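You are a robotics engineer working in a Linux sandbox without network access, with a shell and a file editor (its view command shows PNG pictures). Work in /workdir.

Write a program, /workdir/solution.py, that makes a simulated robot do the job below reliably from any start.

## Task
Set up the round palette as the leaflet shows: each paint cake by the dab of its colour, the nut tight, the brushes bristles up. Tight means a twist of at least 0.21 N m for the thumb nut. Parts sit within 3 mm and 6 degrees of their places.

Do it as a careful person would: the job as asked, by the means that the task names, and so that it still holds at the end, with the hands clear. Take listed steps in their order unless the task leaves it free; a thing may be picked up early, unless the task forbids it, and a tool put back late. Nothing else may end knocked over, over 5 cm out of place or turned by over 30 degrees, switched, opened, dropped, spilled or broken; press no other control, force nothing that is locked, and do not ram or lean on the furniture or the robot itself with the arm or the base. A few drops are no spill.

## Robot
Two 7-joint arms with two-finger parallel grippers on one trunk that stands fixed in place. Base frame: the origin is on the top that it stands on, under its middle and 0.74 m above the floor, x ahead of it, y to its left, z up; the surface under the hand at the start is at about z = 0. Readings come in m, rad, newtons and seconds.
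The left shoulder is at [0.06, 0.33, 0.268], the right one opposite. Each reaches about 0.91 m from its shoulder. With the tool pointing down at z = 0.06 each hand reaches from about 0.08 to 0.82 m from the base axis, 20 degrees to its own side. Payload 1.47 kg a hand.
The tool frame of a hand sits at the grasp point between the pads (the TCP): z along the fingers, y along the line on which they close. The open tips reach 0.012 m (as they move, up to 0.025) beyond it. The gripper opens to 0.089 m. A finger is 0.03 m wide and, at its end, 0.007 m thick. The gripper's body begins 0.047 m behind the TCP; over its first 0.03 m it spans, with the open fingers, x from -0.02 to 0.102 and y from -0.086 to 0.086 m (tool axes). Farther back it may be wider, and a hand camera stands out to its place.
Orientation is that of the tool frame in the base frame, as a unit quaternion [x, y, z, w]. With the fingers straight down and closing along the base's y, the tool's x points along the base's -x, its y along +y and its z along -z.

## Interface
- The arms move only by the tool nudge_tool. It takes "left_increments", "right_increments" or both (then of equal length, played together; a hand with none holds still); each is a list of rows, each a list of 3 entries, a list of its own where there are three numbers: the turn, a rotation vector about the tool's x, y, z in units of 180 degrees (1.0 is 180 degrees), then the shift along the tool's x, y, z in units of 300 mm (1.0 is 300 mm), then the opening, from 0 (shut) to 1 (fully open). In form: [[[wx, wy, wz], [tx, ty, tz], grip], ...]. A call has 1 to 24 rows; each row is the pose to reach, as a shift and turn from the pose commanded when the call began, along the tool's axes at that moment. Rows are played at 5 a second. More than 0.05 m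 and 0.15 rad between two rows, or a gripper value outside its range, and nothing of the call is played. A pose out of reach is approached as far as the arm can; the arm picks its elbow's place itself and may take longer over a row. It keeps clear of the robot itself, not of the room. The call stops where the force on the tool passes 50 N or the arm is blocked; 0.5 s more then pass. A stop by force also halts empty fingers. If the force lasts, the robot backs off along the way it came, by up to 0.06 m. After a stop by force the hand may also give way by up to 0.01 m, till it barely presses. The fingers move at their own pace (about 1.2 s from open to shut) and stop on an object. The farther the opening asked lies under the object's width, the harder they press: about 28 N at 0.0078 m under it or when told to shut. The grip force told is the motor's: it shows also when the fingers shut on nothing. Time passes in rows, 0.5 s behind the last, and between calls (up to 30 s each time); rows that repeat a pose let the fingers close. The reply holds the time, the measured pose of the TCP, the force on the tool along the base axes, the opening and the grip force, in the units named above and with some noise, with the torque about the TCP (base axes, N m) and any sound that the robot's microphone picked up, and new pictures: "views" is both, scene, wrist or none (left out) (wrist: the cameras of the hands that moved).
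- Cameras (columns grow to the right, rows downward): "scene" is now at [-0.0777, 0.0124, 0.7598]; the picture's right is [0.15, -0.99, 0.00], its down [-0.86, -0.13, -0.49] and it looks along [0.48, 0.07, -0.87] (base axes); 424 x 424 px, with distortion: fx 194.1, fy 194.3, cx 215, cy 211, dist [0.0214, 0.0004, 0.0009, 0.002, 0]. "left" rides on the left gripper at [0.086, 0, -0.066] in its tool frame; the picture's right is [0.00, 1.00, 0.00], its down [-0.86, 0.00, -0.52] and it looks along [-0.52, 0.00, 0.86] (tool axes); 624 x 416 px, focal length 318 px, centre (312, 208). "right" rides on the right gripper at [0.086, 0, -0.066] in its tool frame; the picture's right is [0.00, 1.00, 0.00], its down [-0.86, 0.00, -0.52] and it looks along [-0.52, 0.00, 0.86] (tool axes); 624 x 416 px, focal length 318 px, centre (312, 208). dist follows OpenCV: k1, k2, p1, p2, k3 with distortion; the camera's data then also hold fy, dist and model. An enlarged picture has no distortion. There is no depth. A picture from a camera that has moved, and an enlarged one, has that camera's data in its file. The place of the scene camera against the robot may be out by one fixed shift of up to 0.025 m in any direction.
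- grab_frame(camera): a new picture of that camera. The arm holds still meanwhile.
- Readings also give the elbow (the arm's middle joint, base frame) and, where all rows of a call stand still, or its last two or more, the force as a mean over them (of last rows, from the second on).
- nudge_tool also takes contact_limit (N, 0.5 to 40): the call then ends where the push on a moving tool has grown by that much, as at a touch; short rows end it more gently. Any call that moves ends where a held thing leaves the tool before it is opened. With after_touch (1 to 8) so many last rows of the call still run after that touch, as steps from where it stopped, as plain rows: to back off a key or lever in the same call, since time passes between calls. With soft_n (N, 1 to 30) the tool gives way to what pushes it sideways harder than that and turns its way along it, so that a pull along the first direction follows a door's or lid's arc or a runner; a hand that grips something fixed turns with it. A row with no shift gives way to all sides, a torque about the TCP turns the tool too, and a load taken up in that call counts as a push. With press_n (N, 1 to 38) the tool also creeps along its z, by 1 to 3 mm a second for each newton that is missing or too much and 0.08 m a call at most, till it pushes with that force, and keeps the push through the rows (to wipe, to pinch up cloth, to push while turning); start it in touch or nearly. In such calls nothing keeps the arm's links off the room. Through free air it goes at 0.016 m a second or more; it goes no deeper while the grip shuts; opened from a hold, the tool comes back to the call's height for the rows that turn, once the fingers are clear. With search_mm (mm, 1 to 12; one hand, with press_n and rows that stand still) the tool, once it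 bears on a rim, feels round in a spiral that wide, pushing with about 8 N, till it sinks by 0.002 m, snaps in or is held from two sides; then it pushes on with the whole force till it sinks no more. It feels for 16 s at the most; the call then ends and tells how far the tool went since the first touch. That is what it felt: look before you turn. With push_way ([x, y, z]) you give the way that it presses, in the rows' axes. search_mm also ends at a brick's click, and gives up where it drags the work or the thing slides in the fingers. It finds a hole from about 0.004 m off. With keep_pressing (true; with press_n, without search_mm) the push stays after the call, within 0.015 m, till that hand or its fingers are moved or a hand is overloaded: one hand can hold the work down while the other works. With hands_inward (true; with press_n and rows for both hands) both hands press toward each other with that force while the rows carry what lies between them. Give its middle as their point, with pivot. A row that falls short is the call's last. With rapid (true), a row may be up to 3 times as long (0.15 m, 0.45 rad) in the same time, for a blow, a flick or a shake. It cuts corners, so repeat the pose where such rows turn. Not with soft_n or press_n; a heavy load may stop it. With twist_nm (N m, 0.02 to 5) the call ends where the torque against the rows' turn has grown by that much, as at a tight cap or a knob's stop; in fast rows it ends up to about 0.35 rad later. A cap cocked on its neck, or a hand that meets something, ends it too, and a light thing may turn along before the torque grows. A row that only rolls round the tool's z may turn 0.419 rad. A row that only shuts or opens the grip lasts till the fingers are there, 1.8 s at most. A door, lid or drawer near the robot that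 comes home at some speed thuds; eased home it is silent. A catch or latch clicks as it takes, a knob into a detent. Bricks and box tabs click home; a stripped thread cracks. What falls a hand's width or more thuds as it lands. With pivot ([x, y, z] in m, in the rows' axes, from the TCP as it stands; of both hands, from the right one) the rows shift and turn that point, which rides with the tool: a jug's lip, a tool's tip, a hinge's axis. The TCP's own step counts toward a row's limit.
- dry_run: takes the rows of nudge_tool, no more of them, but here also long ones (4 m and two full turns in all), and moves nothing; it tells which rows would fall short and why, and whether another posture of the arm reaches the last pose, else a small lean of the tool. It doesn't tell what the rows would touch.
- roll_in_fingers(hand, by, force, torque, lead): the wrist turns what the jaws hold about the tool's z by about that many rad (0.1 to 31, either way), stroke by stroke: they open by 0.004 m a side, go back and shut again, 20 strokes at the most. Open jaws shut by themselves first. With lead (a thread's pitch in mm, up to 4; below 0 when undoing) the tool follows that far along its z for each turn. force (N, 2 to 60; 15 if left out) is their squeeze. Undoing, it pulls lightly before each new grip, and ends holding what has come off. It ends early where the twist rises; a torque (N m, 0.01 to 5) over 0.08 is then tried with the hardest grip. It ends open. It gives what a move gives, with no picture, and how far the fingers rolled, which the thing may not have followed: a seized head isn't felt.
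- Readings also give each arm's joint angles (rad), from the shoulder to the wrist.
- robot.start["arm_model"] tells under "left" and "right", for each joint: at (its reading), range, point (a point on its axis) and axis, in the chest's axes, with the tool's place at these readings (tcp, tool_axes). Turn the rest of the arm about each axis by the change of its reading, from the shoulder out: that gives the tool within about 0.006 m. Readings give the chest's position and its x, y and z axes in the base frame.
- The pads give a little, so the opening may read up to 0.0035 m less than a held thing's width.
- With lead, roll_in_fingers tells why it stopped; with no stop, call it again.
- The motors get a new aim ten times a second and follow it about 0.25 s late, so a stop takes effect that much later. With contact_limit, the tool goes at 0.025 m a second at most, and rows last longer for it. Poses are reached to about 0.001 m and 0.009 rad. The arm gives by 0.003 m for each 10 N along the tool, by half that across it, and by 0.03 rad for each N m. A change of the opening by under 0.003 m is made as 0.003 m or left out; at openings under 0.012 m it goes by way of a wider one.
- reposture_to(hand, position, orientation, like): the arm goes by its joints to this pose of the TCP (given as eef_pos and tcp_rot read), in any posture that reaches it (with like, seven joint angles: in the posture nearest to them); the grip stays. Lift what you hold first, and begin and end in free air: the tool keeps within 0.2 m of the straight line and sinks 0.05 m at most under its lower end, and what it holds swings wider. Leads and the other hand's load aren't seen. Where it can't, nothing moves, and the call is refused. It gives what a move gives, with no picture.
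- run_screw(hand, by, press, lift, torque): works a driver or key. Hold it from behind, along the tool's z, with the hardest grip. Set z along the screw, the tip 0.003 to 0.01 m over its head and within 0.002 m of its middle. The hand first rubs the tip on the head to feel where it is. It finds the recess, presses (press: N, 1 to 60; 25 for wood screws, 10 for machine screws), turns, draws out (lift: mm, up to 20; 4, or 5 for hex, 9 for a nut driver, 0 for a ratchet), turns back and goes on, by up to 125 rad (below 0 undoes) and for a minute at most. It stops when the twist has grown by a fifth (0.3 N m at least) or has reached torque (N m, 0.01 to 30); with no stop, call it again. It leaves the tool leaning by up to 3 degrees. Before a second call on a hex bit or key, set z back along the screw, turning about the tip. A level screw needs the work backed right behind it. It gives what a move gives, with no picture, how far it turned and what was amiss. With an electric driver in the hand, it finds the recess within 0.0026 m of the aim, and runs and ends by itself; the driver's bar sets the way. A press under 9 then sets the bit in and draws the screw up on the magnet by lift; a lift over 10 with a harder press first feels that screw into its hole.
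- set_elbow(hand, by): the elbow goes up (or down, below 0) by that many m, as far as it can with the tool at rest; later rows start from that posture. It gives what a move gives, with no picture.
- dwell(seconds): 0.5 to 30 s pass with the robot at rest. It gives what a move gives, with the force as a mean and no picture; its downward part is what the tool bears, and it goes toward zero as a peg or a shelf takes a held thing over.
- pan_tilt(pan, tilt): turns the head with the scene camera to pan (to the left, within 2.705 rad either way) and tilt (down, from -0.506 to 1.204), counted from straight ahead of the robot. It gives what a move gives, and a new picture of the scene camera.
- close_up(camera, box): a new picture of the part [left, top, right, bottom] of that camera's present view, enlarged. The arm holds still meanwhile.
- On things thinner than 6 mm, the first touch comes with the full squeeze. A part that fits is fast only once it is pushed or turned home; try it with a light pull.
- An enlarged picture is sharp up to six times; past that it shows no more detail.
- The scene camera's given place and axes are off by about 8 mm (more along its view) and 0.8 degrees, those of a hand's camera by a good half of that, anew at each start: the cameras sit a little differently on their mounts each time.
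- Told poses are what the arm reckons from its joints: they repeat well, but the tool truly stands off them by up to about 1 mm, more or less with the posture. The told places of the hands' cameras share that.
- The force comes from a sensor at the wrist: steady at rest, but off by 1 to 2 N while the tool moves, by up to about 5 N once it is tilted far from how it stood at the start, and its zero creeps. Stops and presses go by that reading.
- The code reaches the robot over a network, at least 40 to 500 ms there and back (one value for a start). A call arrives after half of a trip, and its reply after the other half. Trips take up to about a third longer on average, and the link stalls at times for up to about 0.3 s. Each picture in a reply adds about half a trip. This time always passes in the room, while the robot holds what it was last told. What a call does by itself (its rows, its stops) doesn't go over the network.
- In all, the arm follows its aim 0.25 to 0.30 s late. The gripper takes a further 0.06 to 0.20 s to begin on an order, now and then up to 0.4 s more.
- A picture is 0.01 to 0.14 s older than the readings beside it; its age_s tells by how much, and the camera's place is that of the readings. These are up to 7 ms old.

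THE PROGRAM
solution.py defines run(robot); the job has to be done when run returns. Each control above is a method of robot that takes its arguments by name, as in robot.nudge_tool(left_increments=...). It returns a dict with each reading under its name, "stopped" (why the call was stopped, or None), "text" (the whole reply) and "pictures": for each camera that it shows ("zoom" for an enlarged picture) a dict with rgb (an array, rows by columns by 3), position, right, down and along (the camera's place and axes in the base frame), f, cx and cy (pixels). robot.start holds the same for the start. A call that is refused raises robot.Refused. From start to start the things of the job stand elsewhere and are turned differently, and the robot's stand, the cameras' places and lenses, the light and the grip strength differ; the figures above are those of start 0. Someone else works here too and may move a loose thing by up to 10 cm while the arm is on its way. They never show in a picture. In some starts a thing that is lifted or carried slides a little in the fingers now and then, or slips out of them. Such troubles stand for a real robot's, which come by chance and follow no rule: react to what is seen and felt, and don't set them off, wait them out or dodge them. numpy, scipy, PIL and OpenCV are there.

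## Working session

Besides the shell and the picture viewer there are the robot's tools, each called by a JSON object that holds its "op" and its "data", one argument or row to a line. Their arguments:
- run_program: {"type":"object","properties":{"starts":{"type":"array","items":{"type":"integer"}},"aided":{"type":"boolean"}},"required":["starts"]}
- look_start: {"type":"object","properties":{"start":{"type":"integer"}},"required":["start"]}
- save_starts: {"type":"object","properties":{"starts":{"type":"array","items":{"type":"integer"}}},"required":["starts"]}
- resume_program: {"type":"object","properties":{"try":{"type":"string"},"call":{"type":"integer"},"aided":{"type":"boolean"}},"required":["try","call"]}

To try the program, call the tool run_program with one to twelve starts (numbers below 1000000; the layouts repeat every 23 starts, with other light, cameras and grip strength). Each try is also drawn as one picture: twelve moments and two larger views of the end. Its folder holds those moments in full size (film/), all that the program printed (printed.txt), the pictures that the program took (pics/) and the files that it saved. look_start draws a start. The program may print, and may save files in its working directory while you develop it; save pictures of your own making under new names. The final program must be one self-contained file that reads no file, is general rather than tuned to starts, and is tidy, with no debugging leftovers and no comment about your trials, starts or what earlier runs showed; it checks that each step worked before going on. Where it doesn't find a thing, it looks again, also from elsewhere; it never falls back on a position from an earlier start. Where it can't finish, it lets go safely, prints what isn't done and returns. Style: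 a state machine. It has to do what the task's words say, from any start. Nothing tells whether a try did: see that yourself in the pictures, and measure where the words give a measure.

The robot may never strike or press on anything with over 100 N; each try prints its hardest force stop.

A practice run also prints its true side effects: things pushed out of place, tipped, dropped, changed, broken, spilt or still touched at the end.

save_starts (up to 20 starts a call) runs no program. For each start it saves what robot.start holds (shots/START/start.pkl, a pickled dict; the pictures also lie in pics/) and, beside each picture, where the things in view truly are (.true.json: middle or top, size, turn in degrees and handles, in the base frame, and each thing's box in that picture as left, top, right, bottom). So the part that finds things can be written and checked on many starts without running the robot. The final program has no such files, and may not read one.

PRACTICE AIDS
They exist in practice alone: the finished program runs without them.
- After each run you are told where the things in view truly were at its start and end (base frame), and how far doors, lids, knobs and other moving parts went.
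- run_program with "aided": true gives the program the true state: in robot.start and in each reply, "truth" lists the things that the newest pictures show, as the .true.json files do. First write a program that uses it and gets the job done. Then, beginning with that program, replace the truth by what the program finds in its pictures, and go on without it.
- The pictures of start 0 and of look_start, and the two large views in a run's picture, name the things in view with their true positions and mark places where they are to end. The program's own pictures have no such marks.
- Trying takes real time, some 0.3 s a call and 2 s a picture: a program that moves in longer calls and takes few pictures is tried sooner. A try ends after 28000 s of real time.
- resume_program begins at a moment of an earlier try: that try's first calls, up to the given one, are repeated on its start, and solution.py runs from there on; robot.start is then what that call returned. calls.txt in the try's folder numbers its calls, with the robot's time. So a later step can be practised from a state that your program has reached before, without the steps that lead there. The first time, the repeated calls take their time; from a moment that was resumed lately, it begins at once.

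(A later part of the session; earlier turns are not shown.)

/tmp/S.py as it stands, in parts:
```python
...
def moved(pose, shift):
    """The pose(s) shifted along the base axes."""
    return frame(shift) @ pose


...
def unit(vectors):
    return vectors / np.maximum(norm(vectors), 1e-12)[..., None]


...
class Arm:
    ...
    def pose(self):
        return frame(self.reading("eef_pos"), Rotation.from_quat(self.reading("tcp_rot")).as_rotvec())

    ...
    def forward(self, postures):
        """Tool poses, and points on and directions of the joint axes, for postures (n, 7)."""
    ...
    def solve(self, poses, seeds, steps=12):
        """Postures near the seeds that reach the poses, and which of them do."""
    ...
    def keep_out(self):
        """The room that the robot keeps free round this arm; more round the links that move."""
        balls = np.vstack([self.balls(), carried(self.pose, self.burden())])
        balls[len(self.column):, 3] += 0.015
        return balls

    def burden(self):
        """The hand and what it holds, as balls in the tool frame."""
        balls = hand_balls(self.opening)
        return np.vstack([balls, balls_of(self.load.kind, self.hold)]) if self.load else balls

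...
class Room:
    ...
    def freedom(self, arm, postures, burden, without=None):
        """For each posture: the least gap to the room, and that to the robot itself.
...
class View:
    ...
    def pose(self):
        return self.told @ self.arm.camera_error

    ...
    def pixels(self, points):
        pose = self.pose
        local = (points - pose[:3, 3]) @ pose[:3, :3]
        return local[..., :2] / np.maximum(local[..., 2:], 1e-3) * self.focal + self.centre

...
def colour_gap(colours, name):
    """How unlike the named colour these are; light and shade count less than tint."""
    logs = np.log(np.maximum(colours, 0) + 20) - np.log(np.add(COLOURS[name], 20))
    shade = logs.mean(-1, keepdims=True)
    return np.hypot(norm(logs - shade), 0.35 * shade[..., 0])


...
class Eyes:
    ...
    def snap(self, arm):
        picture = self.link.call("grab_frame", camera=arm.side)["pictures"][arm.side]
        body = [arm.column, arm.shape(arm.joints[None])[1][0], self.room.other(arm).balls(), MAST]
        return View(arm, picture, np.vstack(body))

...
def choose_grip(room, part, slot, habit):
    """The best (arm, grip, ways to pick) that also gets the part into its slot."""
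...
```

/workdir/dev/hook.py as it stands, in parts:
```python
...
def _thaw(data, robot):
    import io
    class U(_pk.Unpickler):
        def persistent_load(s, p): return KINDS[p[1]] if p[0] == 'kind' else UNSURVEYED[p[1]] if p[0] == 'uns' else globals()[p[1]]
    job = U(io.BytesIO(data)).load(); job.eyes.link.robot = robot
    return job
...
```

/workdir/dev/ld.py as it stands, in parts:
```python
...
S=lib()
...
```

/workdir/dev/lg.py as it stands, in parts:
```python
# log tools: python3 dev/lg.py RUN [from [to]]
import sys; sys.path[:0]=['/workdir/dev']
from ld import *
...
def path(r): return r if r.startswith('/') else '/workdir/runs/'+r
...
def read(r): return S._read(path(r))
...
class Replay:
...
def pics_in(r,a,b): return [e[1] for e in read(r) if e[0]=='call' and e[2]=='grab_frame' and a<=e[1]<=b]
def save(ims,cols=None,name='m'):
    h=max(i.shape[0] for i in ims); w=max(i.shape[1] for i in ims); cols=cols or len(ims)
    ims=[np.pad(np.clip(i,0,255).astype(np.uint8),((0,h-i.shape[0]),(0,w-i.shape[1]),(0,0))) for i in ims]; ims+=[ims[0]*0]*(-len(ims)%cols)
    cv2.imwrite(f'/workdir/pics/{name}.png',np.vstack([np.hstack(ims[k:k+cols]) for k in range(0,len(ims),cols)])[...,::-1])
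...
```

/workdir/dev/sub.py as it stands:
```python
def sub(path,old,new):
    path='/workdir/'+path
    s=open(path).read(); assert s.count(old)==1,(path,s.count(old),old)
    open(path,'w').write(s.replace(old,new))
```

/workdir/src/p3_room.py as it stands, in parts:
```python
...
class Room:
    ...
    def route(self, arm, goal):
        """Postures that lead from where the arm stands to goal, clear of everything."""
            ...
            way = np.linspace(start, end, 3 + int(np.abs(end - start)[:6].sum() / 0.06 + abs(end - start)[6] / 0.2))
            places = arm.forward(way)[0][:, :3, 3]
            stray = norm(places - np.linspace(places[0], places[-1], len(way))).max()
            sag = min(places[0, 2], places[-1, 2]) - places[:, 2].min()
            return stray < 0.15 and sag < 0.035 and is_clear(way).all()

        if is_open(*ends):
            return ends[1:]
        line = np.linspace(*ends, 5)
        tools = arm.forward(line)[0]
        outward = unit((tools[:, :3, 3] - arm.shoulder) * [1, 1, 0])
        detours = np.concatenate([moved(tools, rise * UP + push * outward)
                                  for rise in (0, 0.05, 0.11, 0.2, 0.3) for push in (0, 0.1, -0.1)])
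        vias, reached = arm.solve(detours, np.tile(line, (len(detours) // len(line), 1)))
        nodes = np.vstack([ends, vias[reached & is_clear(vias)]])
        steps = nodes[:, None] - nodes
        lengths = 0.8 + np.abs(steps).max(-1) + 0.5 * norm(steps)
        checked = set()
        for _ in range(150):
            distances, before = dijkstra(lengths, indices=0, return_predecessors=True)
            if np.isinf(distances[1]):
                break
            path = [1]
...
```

```bash
cd /workdir; cat > /tmp/t.py <<'E'
import sys; sys.path[:0]=['dev']
from lg import *
r='022_start34'; L=read(r)
e=[e for e in L if e[0]=='state' and e[1]==461][0]
job=S._thaw(e[3],None); link=job.eyes.link
for c in L:
    if c[0]=='call' and 461<c[1]<=473: link.readings.update(c[4])
room=job.room; arm=room.arms[1]
part=[p for p in room.parts if p.kind is S.BRUSH][0]
slot=[s for s in job.slots if s.kind is S.BRUSH][0]
a,grip,picks=S.choose_grip(room,part,slot,arm)
goal=picks[0].posture; burden=arm.burden()
print(arm.joints,goal)
for f in room.fixtures: print(f.pose[:3,3],f.half_width,f.half_height)
line=np.linspace(arm.joints,goal,9); tools=arm.forward(line)[0]
print(tools[:,:3,3]); print(room.freedom(arm,line,burden))
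line=np.linspace(arm.joints,goal,5); tools=arm.forward(line)[0]
outward=S.unit((tools[:,:3,3]-arm.shoulder)*[1,1,0])
for rise in (0,0.05,0.11,0.2,0.3):
  for push in (0,0.1,-0.1):
    vias,reached=arm.solve(S.moved(tools,rise*S.UP+push*outward),line)
    print(rise,push,reached.astype(int),room.freedom(arm,vias,burden)[0],room.freedom(arm,vias,burden)[1])
E
python3 /tmp/t.py
```

```text
[ 0.056  0.597 -0.977  1.958 -1.946 -1.166  0.979] [ 0.809   0.6717  0.0087  1.3783  0.4636  1.4489 -2.3034]
[ 0.6966 -0.2379  0.095 ] (0.08, np.float64(0.2175000000000002)) 0.15588457268119896
[ 1.2494 -0.2325  0.    ] (0.5, 2) 1.5
[ 0.7994 -1.2325  0.    ] (0.2, 0.52) 0.27
[0.7994 0.7675 0.    ] (0.2, 0.52) 0.27
[[ 0.4909 -0.4947  0.1485]
 [ 0.6219 -0.4708  0.1535]
 [ 0.7233 -0.428   0.1776]
 [ 0.7826 -0.3718  0.1962]
 [ 0.7969 -0.3004  0.1908]
 [ 0.7642 -0.2063  0.1597]
 [ 0.6802 -0.0874  0.1213]
 [ 0.543   0.0418  0.1059]
 [ 0.366   0.1501  0.1404]]
(array([ 0.065 , -0.0081, -0.0499, -0.0695, -0.0796, -0.0899, -0.0771,  0.0558,  0.065 ]), array([0.1878, 0.1943, 0.2005, 0.2064, 0.212 , 0.2162, 0.2129, 0.2101, 0.1934]))
0 0 [1 1 1 1 1] [ 0.065  -0.0499 -0.0796 -0.0771  0.065 ] [0.1878 0.2005 0.212  0.2129 0.1934]
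0 0.1 [1 1 1 1 0] [ 0.0535 -0.1058 -0.1796 -0.0698  0.065 ] [0.1875 0.2059 0.2226 0.2138 0.1997]
0 -0.1 [1 1 1 1 1] [ 0.065  -0.0103 -0.0651 -0.0013  0.065 ] [0.1432 0.1463 0.1814 0.1967 0.1961]
0.05 0 [1 1 1 1 1] [ 0.065  -0.0483 -0.0796 -0.0557  0.065 ] [0.1873 0.209  0.2144 0.2139 0.194 ]
0.05 0.1 [1 0 1 0 0] [ 0.065  -0.1035 -0.1796 -0.0647  0.065 ] [0.1875 0.1976 0.2227 0.2132 0.1831]
0.05 -0.1 [1 1 1 1 1] [ 0.065   0.0147 -0.033   0.0237  0.065 ] [0.1557 0.1614 0.1848 0.1998 0.1989]
0.11 0 [1 1 1 1 1] [ 0.065  -0.0069 -0.0796 -0.0257  0.065 ] [0.1867 0.2071 0.2185 0.2148 0.1956]
0.11 0.1 [1 0 1 0 0] [ 0.065  -0.0791 -0.1796 -0.0515  0.065 ] [0.1736 0.1928 0.2228 0.2135 0.1881]
0.11 -0.1 [1 1 1 1 1] [ 0.065   0.0447 -0.0014  0.0537  0.065 ] [0.1751 0.1896 0.1906 0.2051 0.2019]
0.2 0 [1 1 1 1 1] [ 0.065  -0.0069 -0.0796  0.0233  0.065 ] [0.1627 0.1934 0.2226 0.215  0.201 ]
0.2 0.1 [0 0 0 0 0] [ 0.065  -0.0488 -0.1756 -0.0297  0.065 ] [0.1484 0.1894 0.2142 0.214  0.1942]
0.2 -0.1 [1 1 1 1 1] [0.065  0.065  0.0203 0.065  0.065 ] [0.1864 0.2032 0.2025 0.2155 0.2041]
0.3 0 [1 0 1 0 0] [ 0.065   0.0211 -0.0796  0.0318  0.065 ] [0.1484 0.1881 0.2226 0.2089 0.2027]
0.3 0.1 [0 0 0 0 0] [ 0.065  -0.0115 -0.1362 -0.0001  0.065 ] [0.1539 0.1878 0.1984 0.215  0.1989]
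0.3 -0.1 [1 1 1 1 1] [0.065  0.065  0.0203 0.065  0.065 ] [0.1614 0.1893 0.2176 0.2234 0.204 ]
```

```bash
cd /workdir; cat > dev/routes.py <<'E'
import sys; sys.path[:0]=['dev']
from lg import *
import time
rng=np.random.default_rng(0)
tot=fail=legs=0; t0=time.time()
for r in ['022_start34','022_start27','022_start28','022_start23','022_start31']:
    L=read(r)
    e=[e for e in L if e[0]=='state' and e[2]=='DROPPED'][0]
    job=S._thaw(e[3],None); link=job.eyes.link; room=job.room
    for arm in room.arms:
        other=room.other(arm)
        pk=[c for c in L if c[0]=='call' and c[2]=='reposture_to' and c[3]['hand']==other.side and abs(abs(c[3]['position'][1])-0.66)<0.005]
        link.readings.update(pk[0][4]); other.at_rest=other.keep_out()
        P=np.array([c[4][arm.side+'_joint angles'] for c in L if c[0]=='call' and c[2]=='reposture_to' and c[3]['hand']==arm.side])
        g,o=room.freedom(arm,P,arm.burden()); P=P[(g>0.03)&(o>0.03)]
        f=0
        for k in range(25):
            a,b=P[rng.choice(len(P),2,replace=False)]
            link.readings[arm.side+'_joint angles']=a
            try: legs+=len(room.route(arm,b))
            except S.NoWay: f+=1
            tot+=1
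        fail+=f; print(r,arm.side,len(P),f)
print(tot,fail,legs/(tot-fail),time.time()-t0)
E
python3 dev/routes.py
python3 - <<'E'
import sys; sys.path[:0]=['/workdir/dev']
from sub import sub
sub('src/p3_room.py','''        line = np.linspace(*ends, 5)
        tools = arm.forward(line)[0]
''','''        line = np.linspace(*ends, 5)
        tools = arm.forward(line)[0]
        tools[:, :3, 3] = np.linspace(*tools[[0, -1], :3, 3], len(line))
''')
sub('src/p3_room.py','''        vias, reached = arm.solve(detours, np.tile(line, (len(detours) // len(line), 1)))
''','''        vias, reached = arm.solve(detours, np.tile(line, (len(detours) // len(line), 1)), 20)
''')
E
python3 dev/routes.py
```

```text
022_start34 left 80 0
022_start34 right 144 0
022_start27 left 17 0
022_start27 right 102 0
022_start28 left 91 0
022_start28 right 24 0
022_start23 left 63 0
022_start23 right 59 0
022_start31 left 48 0
022_start31 right 40 0
250 0 1.272 9.214218139648438
022_start34 left 80 0
022_start34 right 144 0
022_start27 left 17 0
022_start27 right 102 0
022_start28 left 91 0
022_start28 right 24 0
022_start23 left 63 0
022_start23 right 59 0
022_start31 left 48 0
022_start31 right 40 0
250 0 1.268 8.804531812667847
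```

```bash
cd /workdir; cat > /tmp/t.py <<'E'
import sys; sys.path[:0]=['dev']
from lg import *
r='022_start34'; L=read(r)
e=[e for e in L if e[0]=='state' and e[1]==461][0]
job=S._thaw(e[3],None); link=job.eyes.link
for c in L:
    if c[0]=='call' and 461<c[1]<=473: link.readings.update(c[4])
room=job.room; arm=room.arms[1]
for part in [p for p in room.parts if p.kind is S.BRUSH][:2]:
    slot=[s for s in job.slots if s.kind is S.BRUSH][0]
    a,grip,picks=S.choose_grip(room,part,slot,arm)
    for w in picks:
        try: res=arm.forward(room.route(a,w.posture))[0][:,:3,3]
        except S.NoWay as s: res='no'
        print('  ',w.index,res)
E
python3 /tmp/t.py
```

```text
   0 [[ 0.4597 -0.3335  0.3465]
 [ 0.366   0.1501  0.1404]]
   0 [[ 0.4597 -0.3335  0.3465]
 [ 0.366   0.1501  0.1404]]
   0 [[ 0.4909 -0.4947  0.1985]
 [ 0.5597 -0.3344  0.4465]
 [ 0.366   0.1501  0.1404]]
   0 no
   0 [[ 0.4626 -0.3202  0.2572]
 [ 0.3264  0.1175  0.1932]
 [ 0.3776  0.2034  0.1432]]
   0 [[ 0.4626 -0.3202  0.2572]
 [ 0.3264  0.1175  0.1932]
 [ 0.3776  0.2034  0.1432]]
   0 [[ 0.4909 -0.4947  0.1985]
 [ 0.5625 -0.3177  0.4472]
 [ 0.3776  0.2034  0.1432]]
   0 [[ 0.3975 -0.459   0.1485]
 [ 0.4342 -0.1456  0.2559]
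 [ 0.3776  0.2034  0.1432]]
```

```bash
cd /workdir; cat > dev/drops.py <<'E'
import sys; sys.path[:0]=['/workdir/dev']
from lg import *
def cases(runs=None):
    out=[]
    for r in runs or ['022_start%d'%s for s in (23,24,26,27,28,31,32,34)]:
        L=read(r)
        for e in L:
            if e[0]=='state' and e[2]=='DROPPED':
                out.append((r,e[1],e[4],pics_in(r,e[1]+1,e[1]+40)[:4]))
    return out
def load_case(c):
    r,n,name,ns=c; L=read(r); e=[e for e in L if e[0]=='state' and e[1]==n][0]
    job=S._thaw(e[3],None); link=job.eyes.link; views=[]
    for k in ns:
        for x in L:
            if x[0]=='call' and n<x[1]<k: link.readings.update(x[4])
        link.robot=Replay(r,L,k-1); side=link.robot.q[0][3]['camera']
        v=job.eyes.snap([a for a in job.room.arms if a.side==side][0]); v.truth=link.readings.get('truth'); views.append(v)
    return job,views
E
python3 - <<'E'
import sys; sys.path[:0]=['dev']
from drops import *
ims=[]
for c in cases():
    if 'sleeve' in c[2]:
        job,vs=load_case(c)
        T=[t for v in vs for t in v.truth if 'sleeve' in t['name']][0]
        for v in vs:
            p=v.pixels(np.array(T['centre'])); h=75
            M=np.array([[2,0,-(p[0]-h)*2],[0,2,-(p[1]-h)*2]])
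            ims.append(cv2.warpAffine(v.image,M,(300,300)))
save(ims,4)
E
```

```text
(no output)
```

View /workdir/pics/m.png

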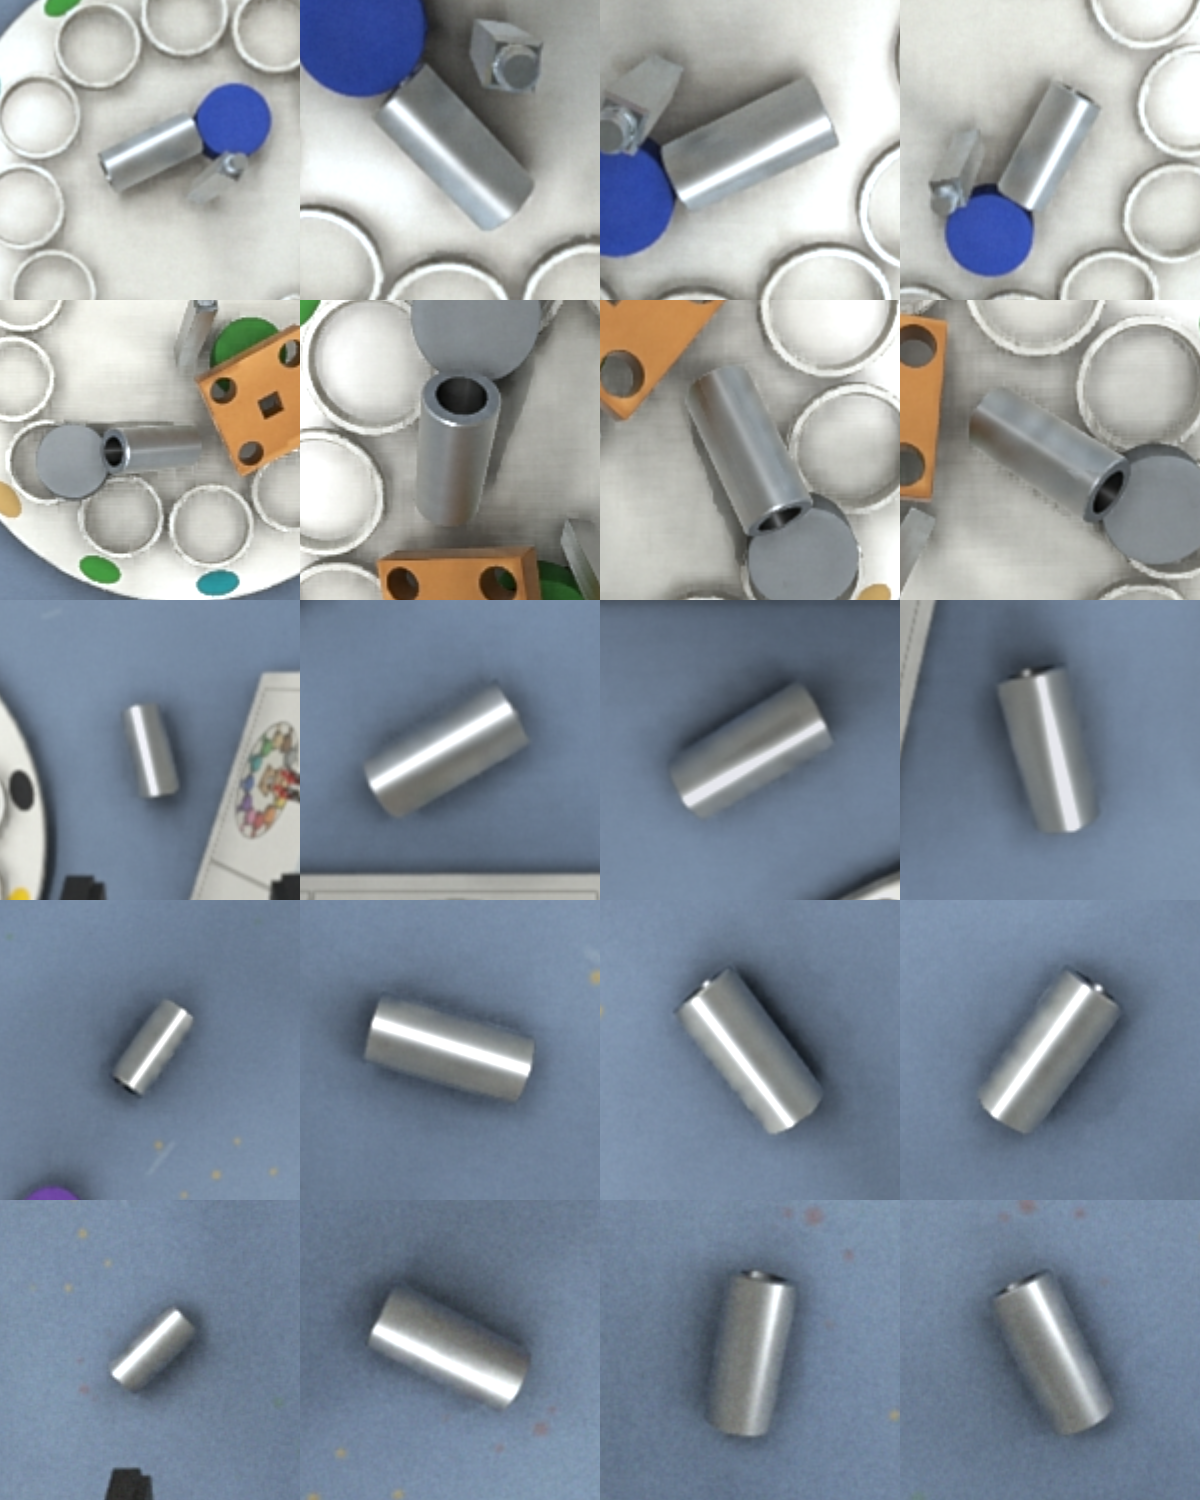

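```bash
cd /workdir; python3 - <<'E'
import sys; sys.path[:0]=['dev']
from drops import *
ims=[]
for c in cases():
    if 'nut' in c[2]:
        job,vs=load_case(c)
        for v in vs[:3]: ims.append(cv2.resize(v.image,None,fx=.7,fy=.7))
save(ims,3)
ims=[]
for c in cases():
    if c[2]=='brush':
        job,vs=load_case(c)
        for v in vs[:2]: ims.append(cv2.resize(v.image,None,fx=.6,fy=.6))
save(ims,4,'m2')
E
```

```text
(no output)
```

View /workdir/pics/m.png

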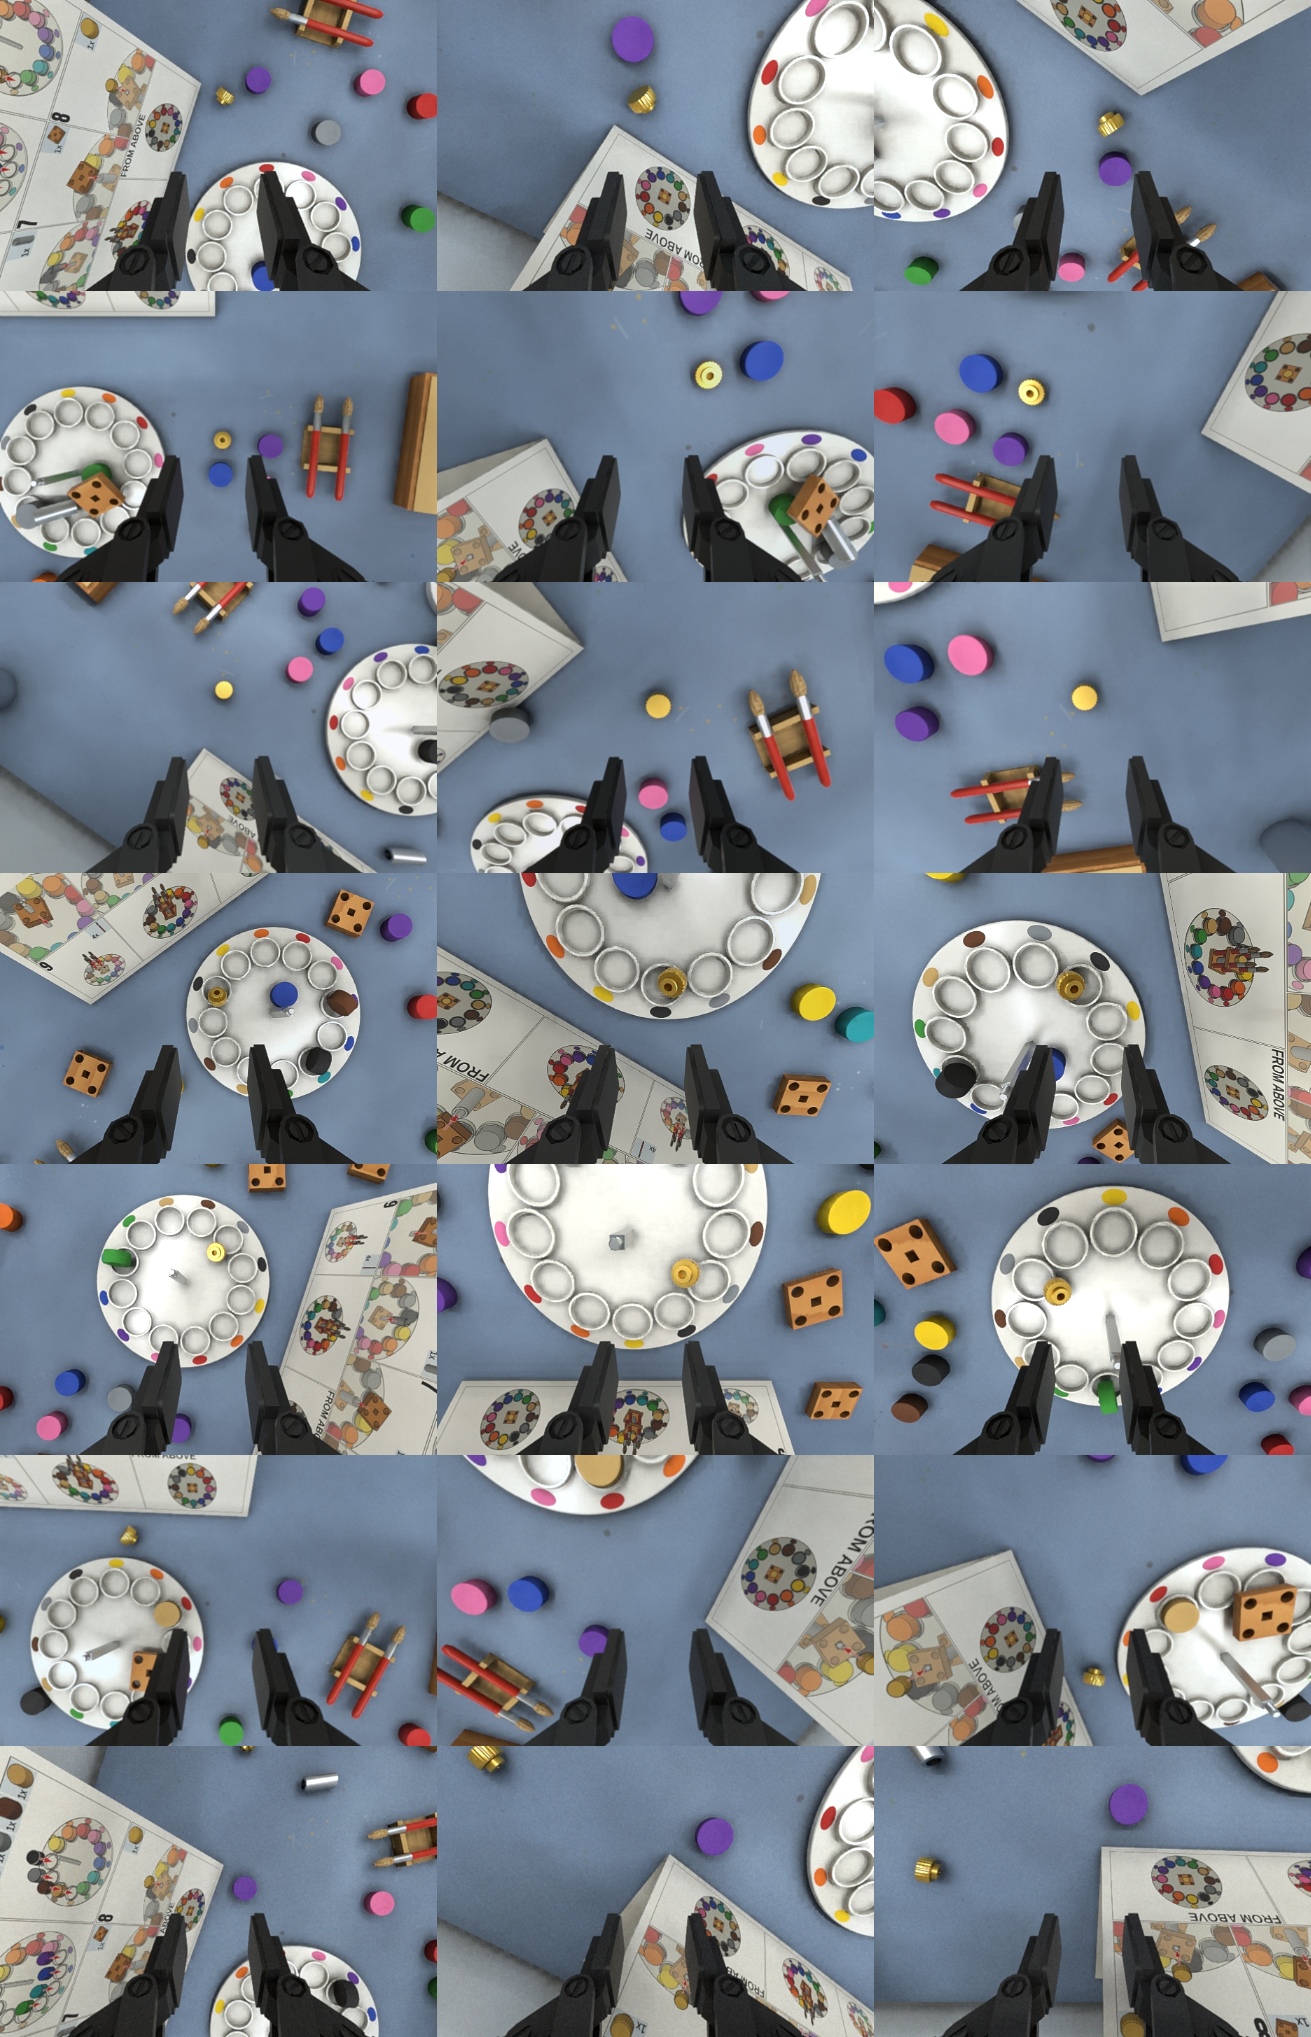

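View /workdir/pics/m2.png

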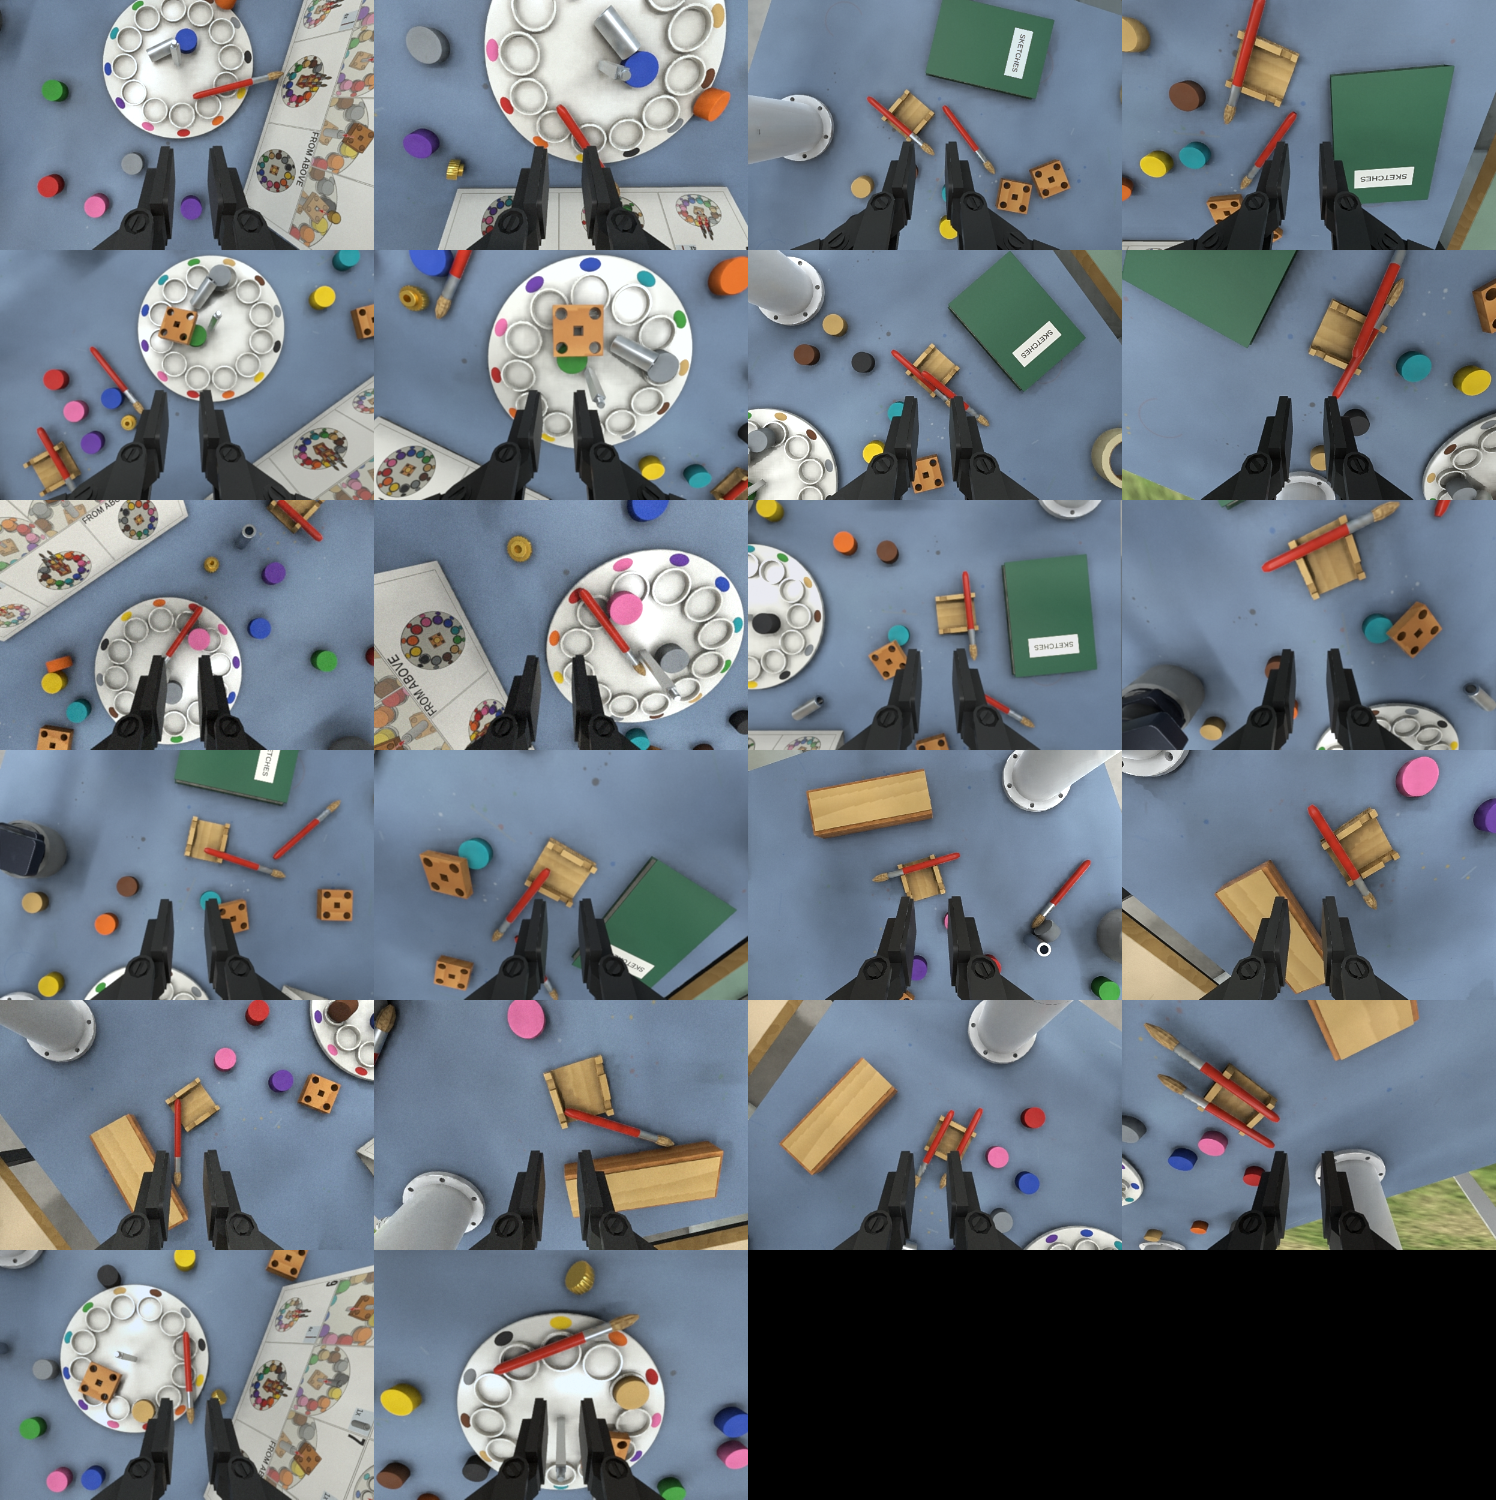

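```bash
cd /workdir; python3 - <<'E'
import sys; sys.path[:0]=['dev']
from drops import *
ims=[]
for c in cases():
    if 'nut' in c[2]:
        job,vs=load_case(c)
        for v in vs[1:]:
            g=np.minimum(S.colour_gap(v.image,'brass'),S.colour_gap(v.image,'glint'))
            m=cv2.GaussianBlur((g<0.3).astype(np.float32),(0,0),8)
            yy,xx=np.mgrid[:416,:624]; m*=np.exp(-((xx-312)**2+(yy-160)**2)/2/120**2)
            p=np.unravel_index(m.argmax(),m.shape)[::-1]; h=35
            M=np.array([[3,0,-(p[0]-h)*3],[0,3,-(p[1]-h)*3]],float)
            ims.append(cv2.warpAffine(v.image,M,(210,210),flags=cv2.INTER_CUBIC))
save(ims,6)
E
```

```text
(no output)
```

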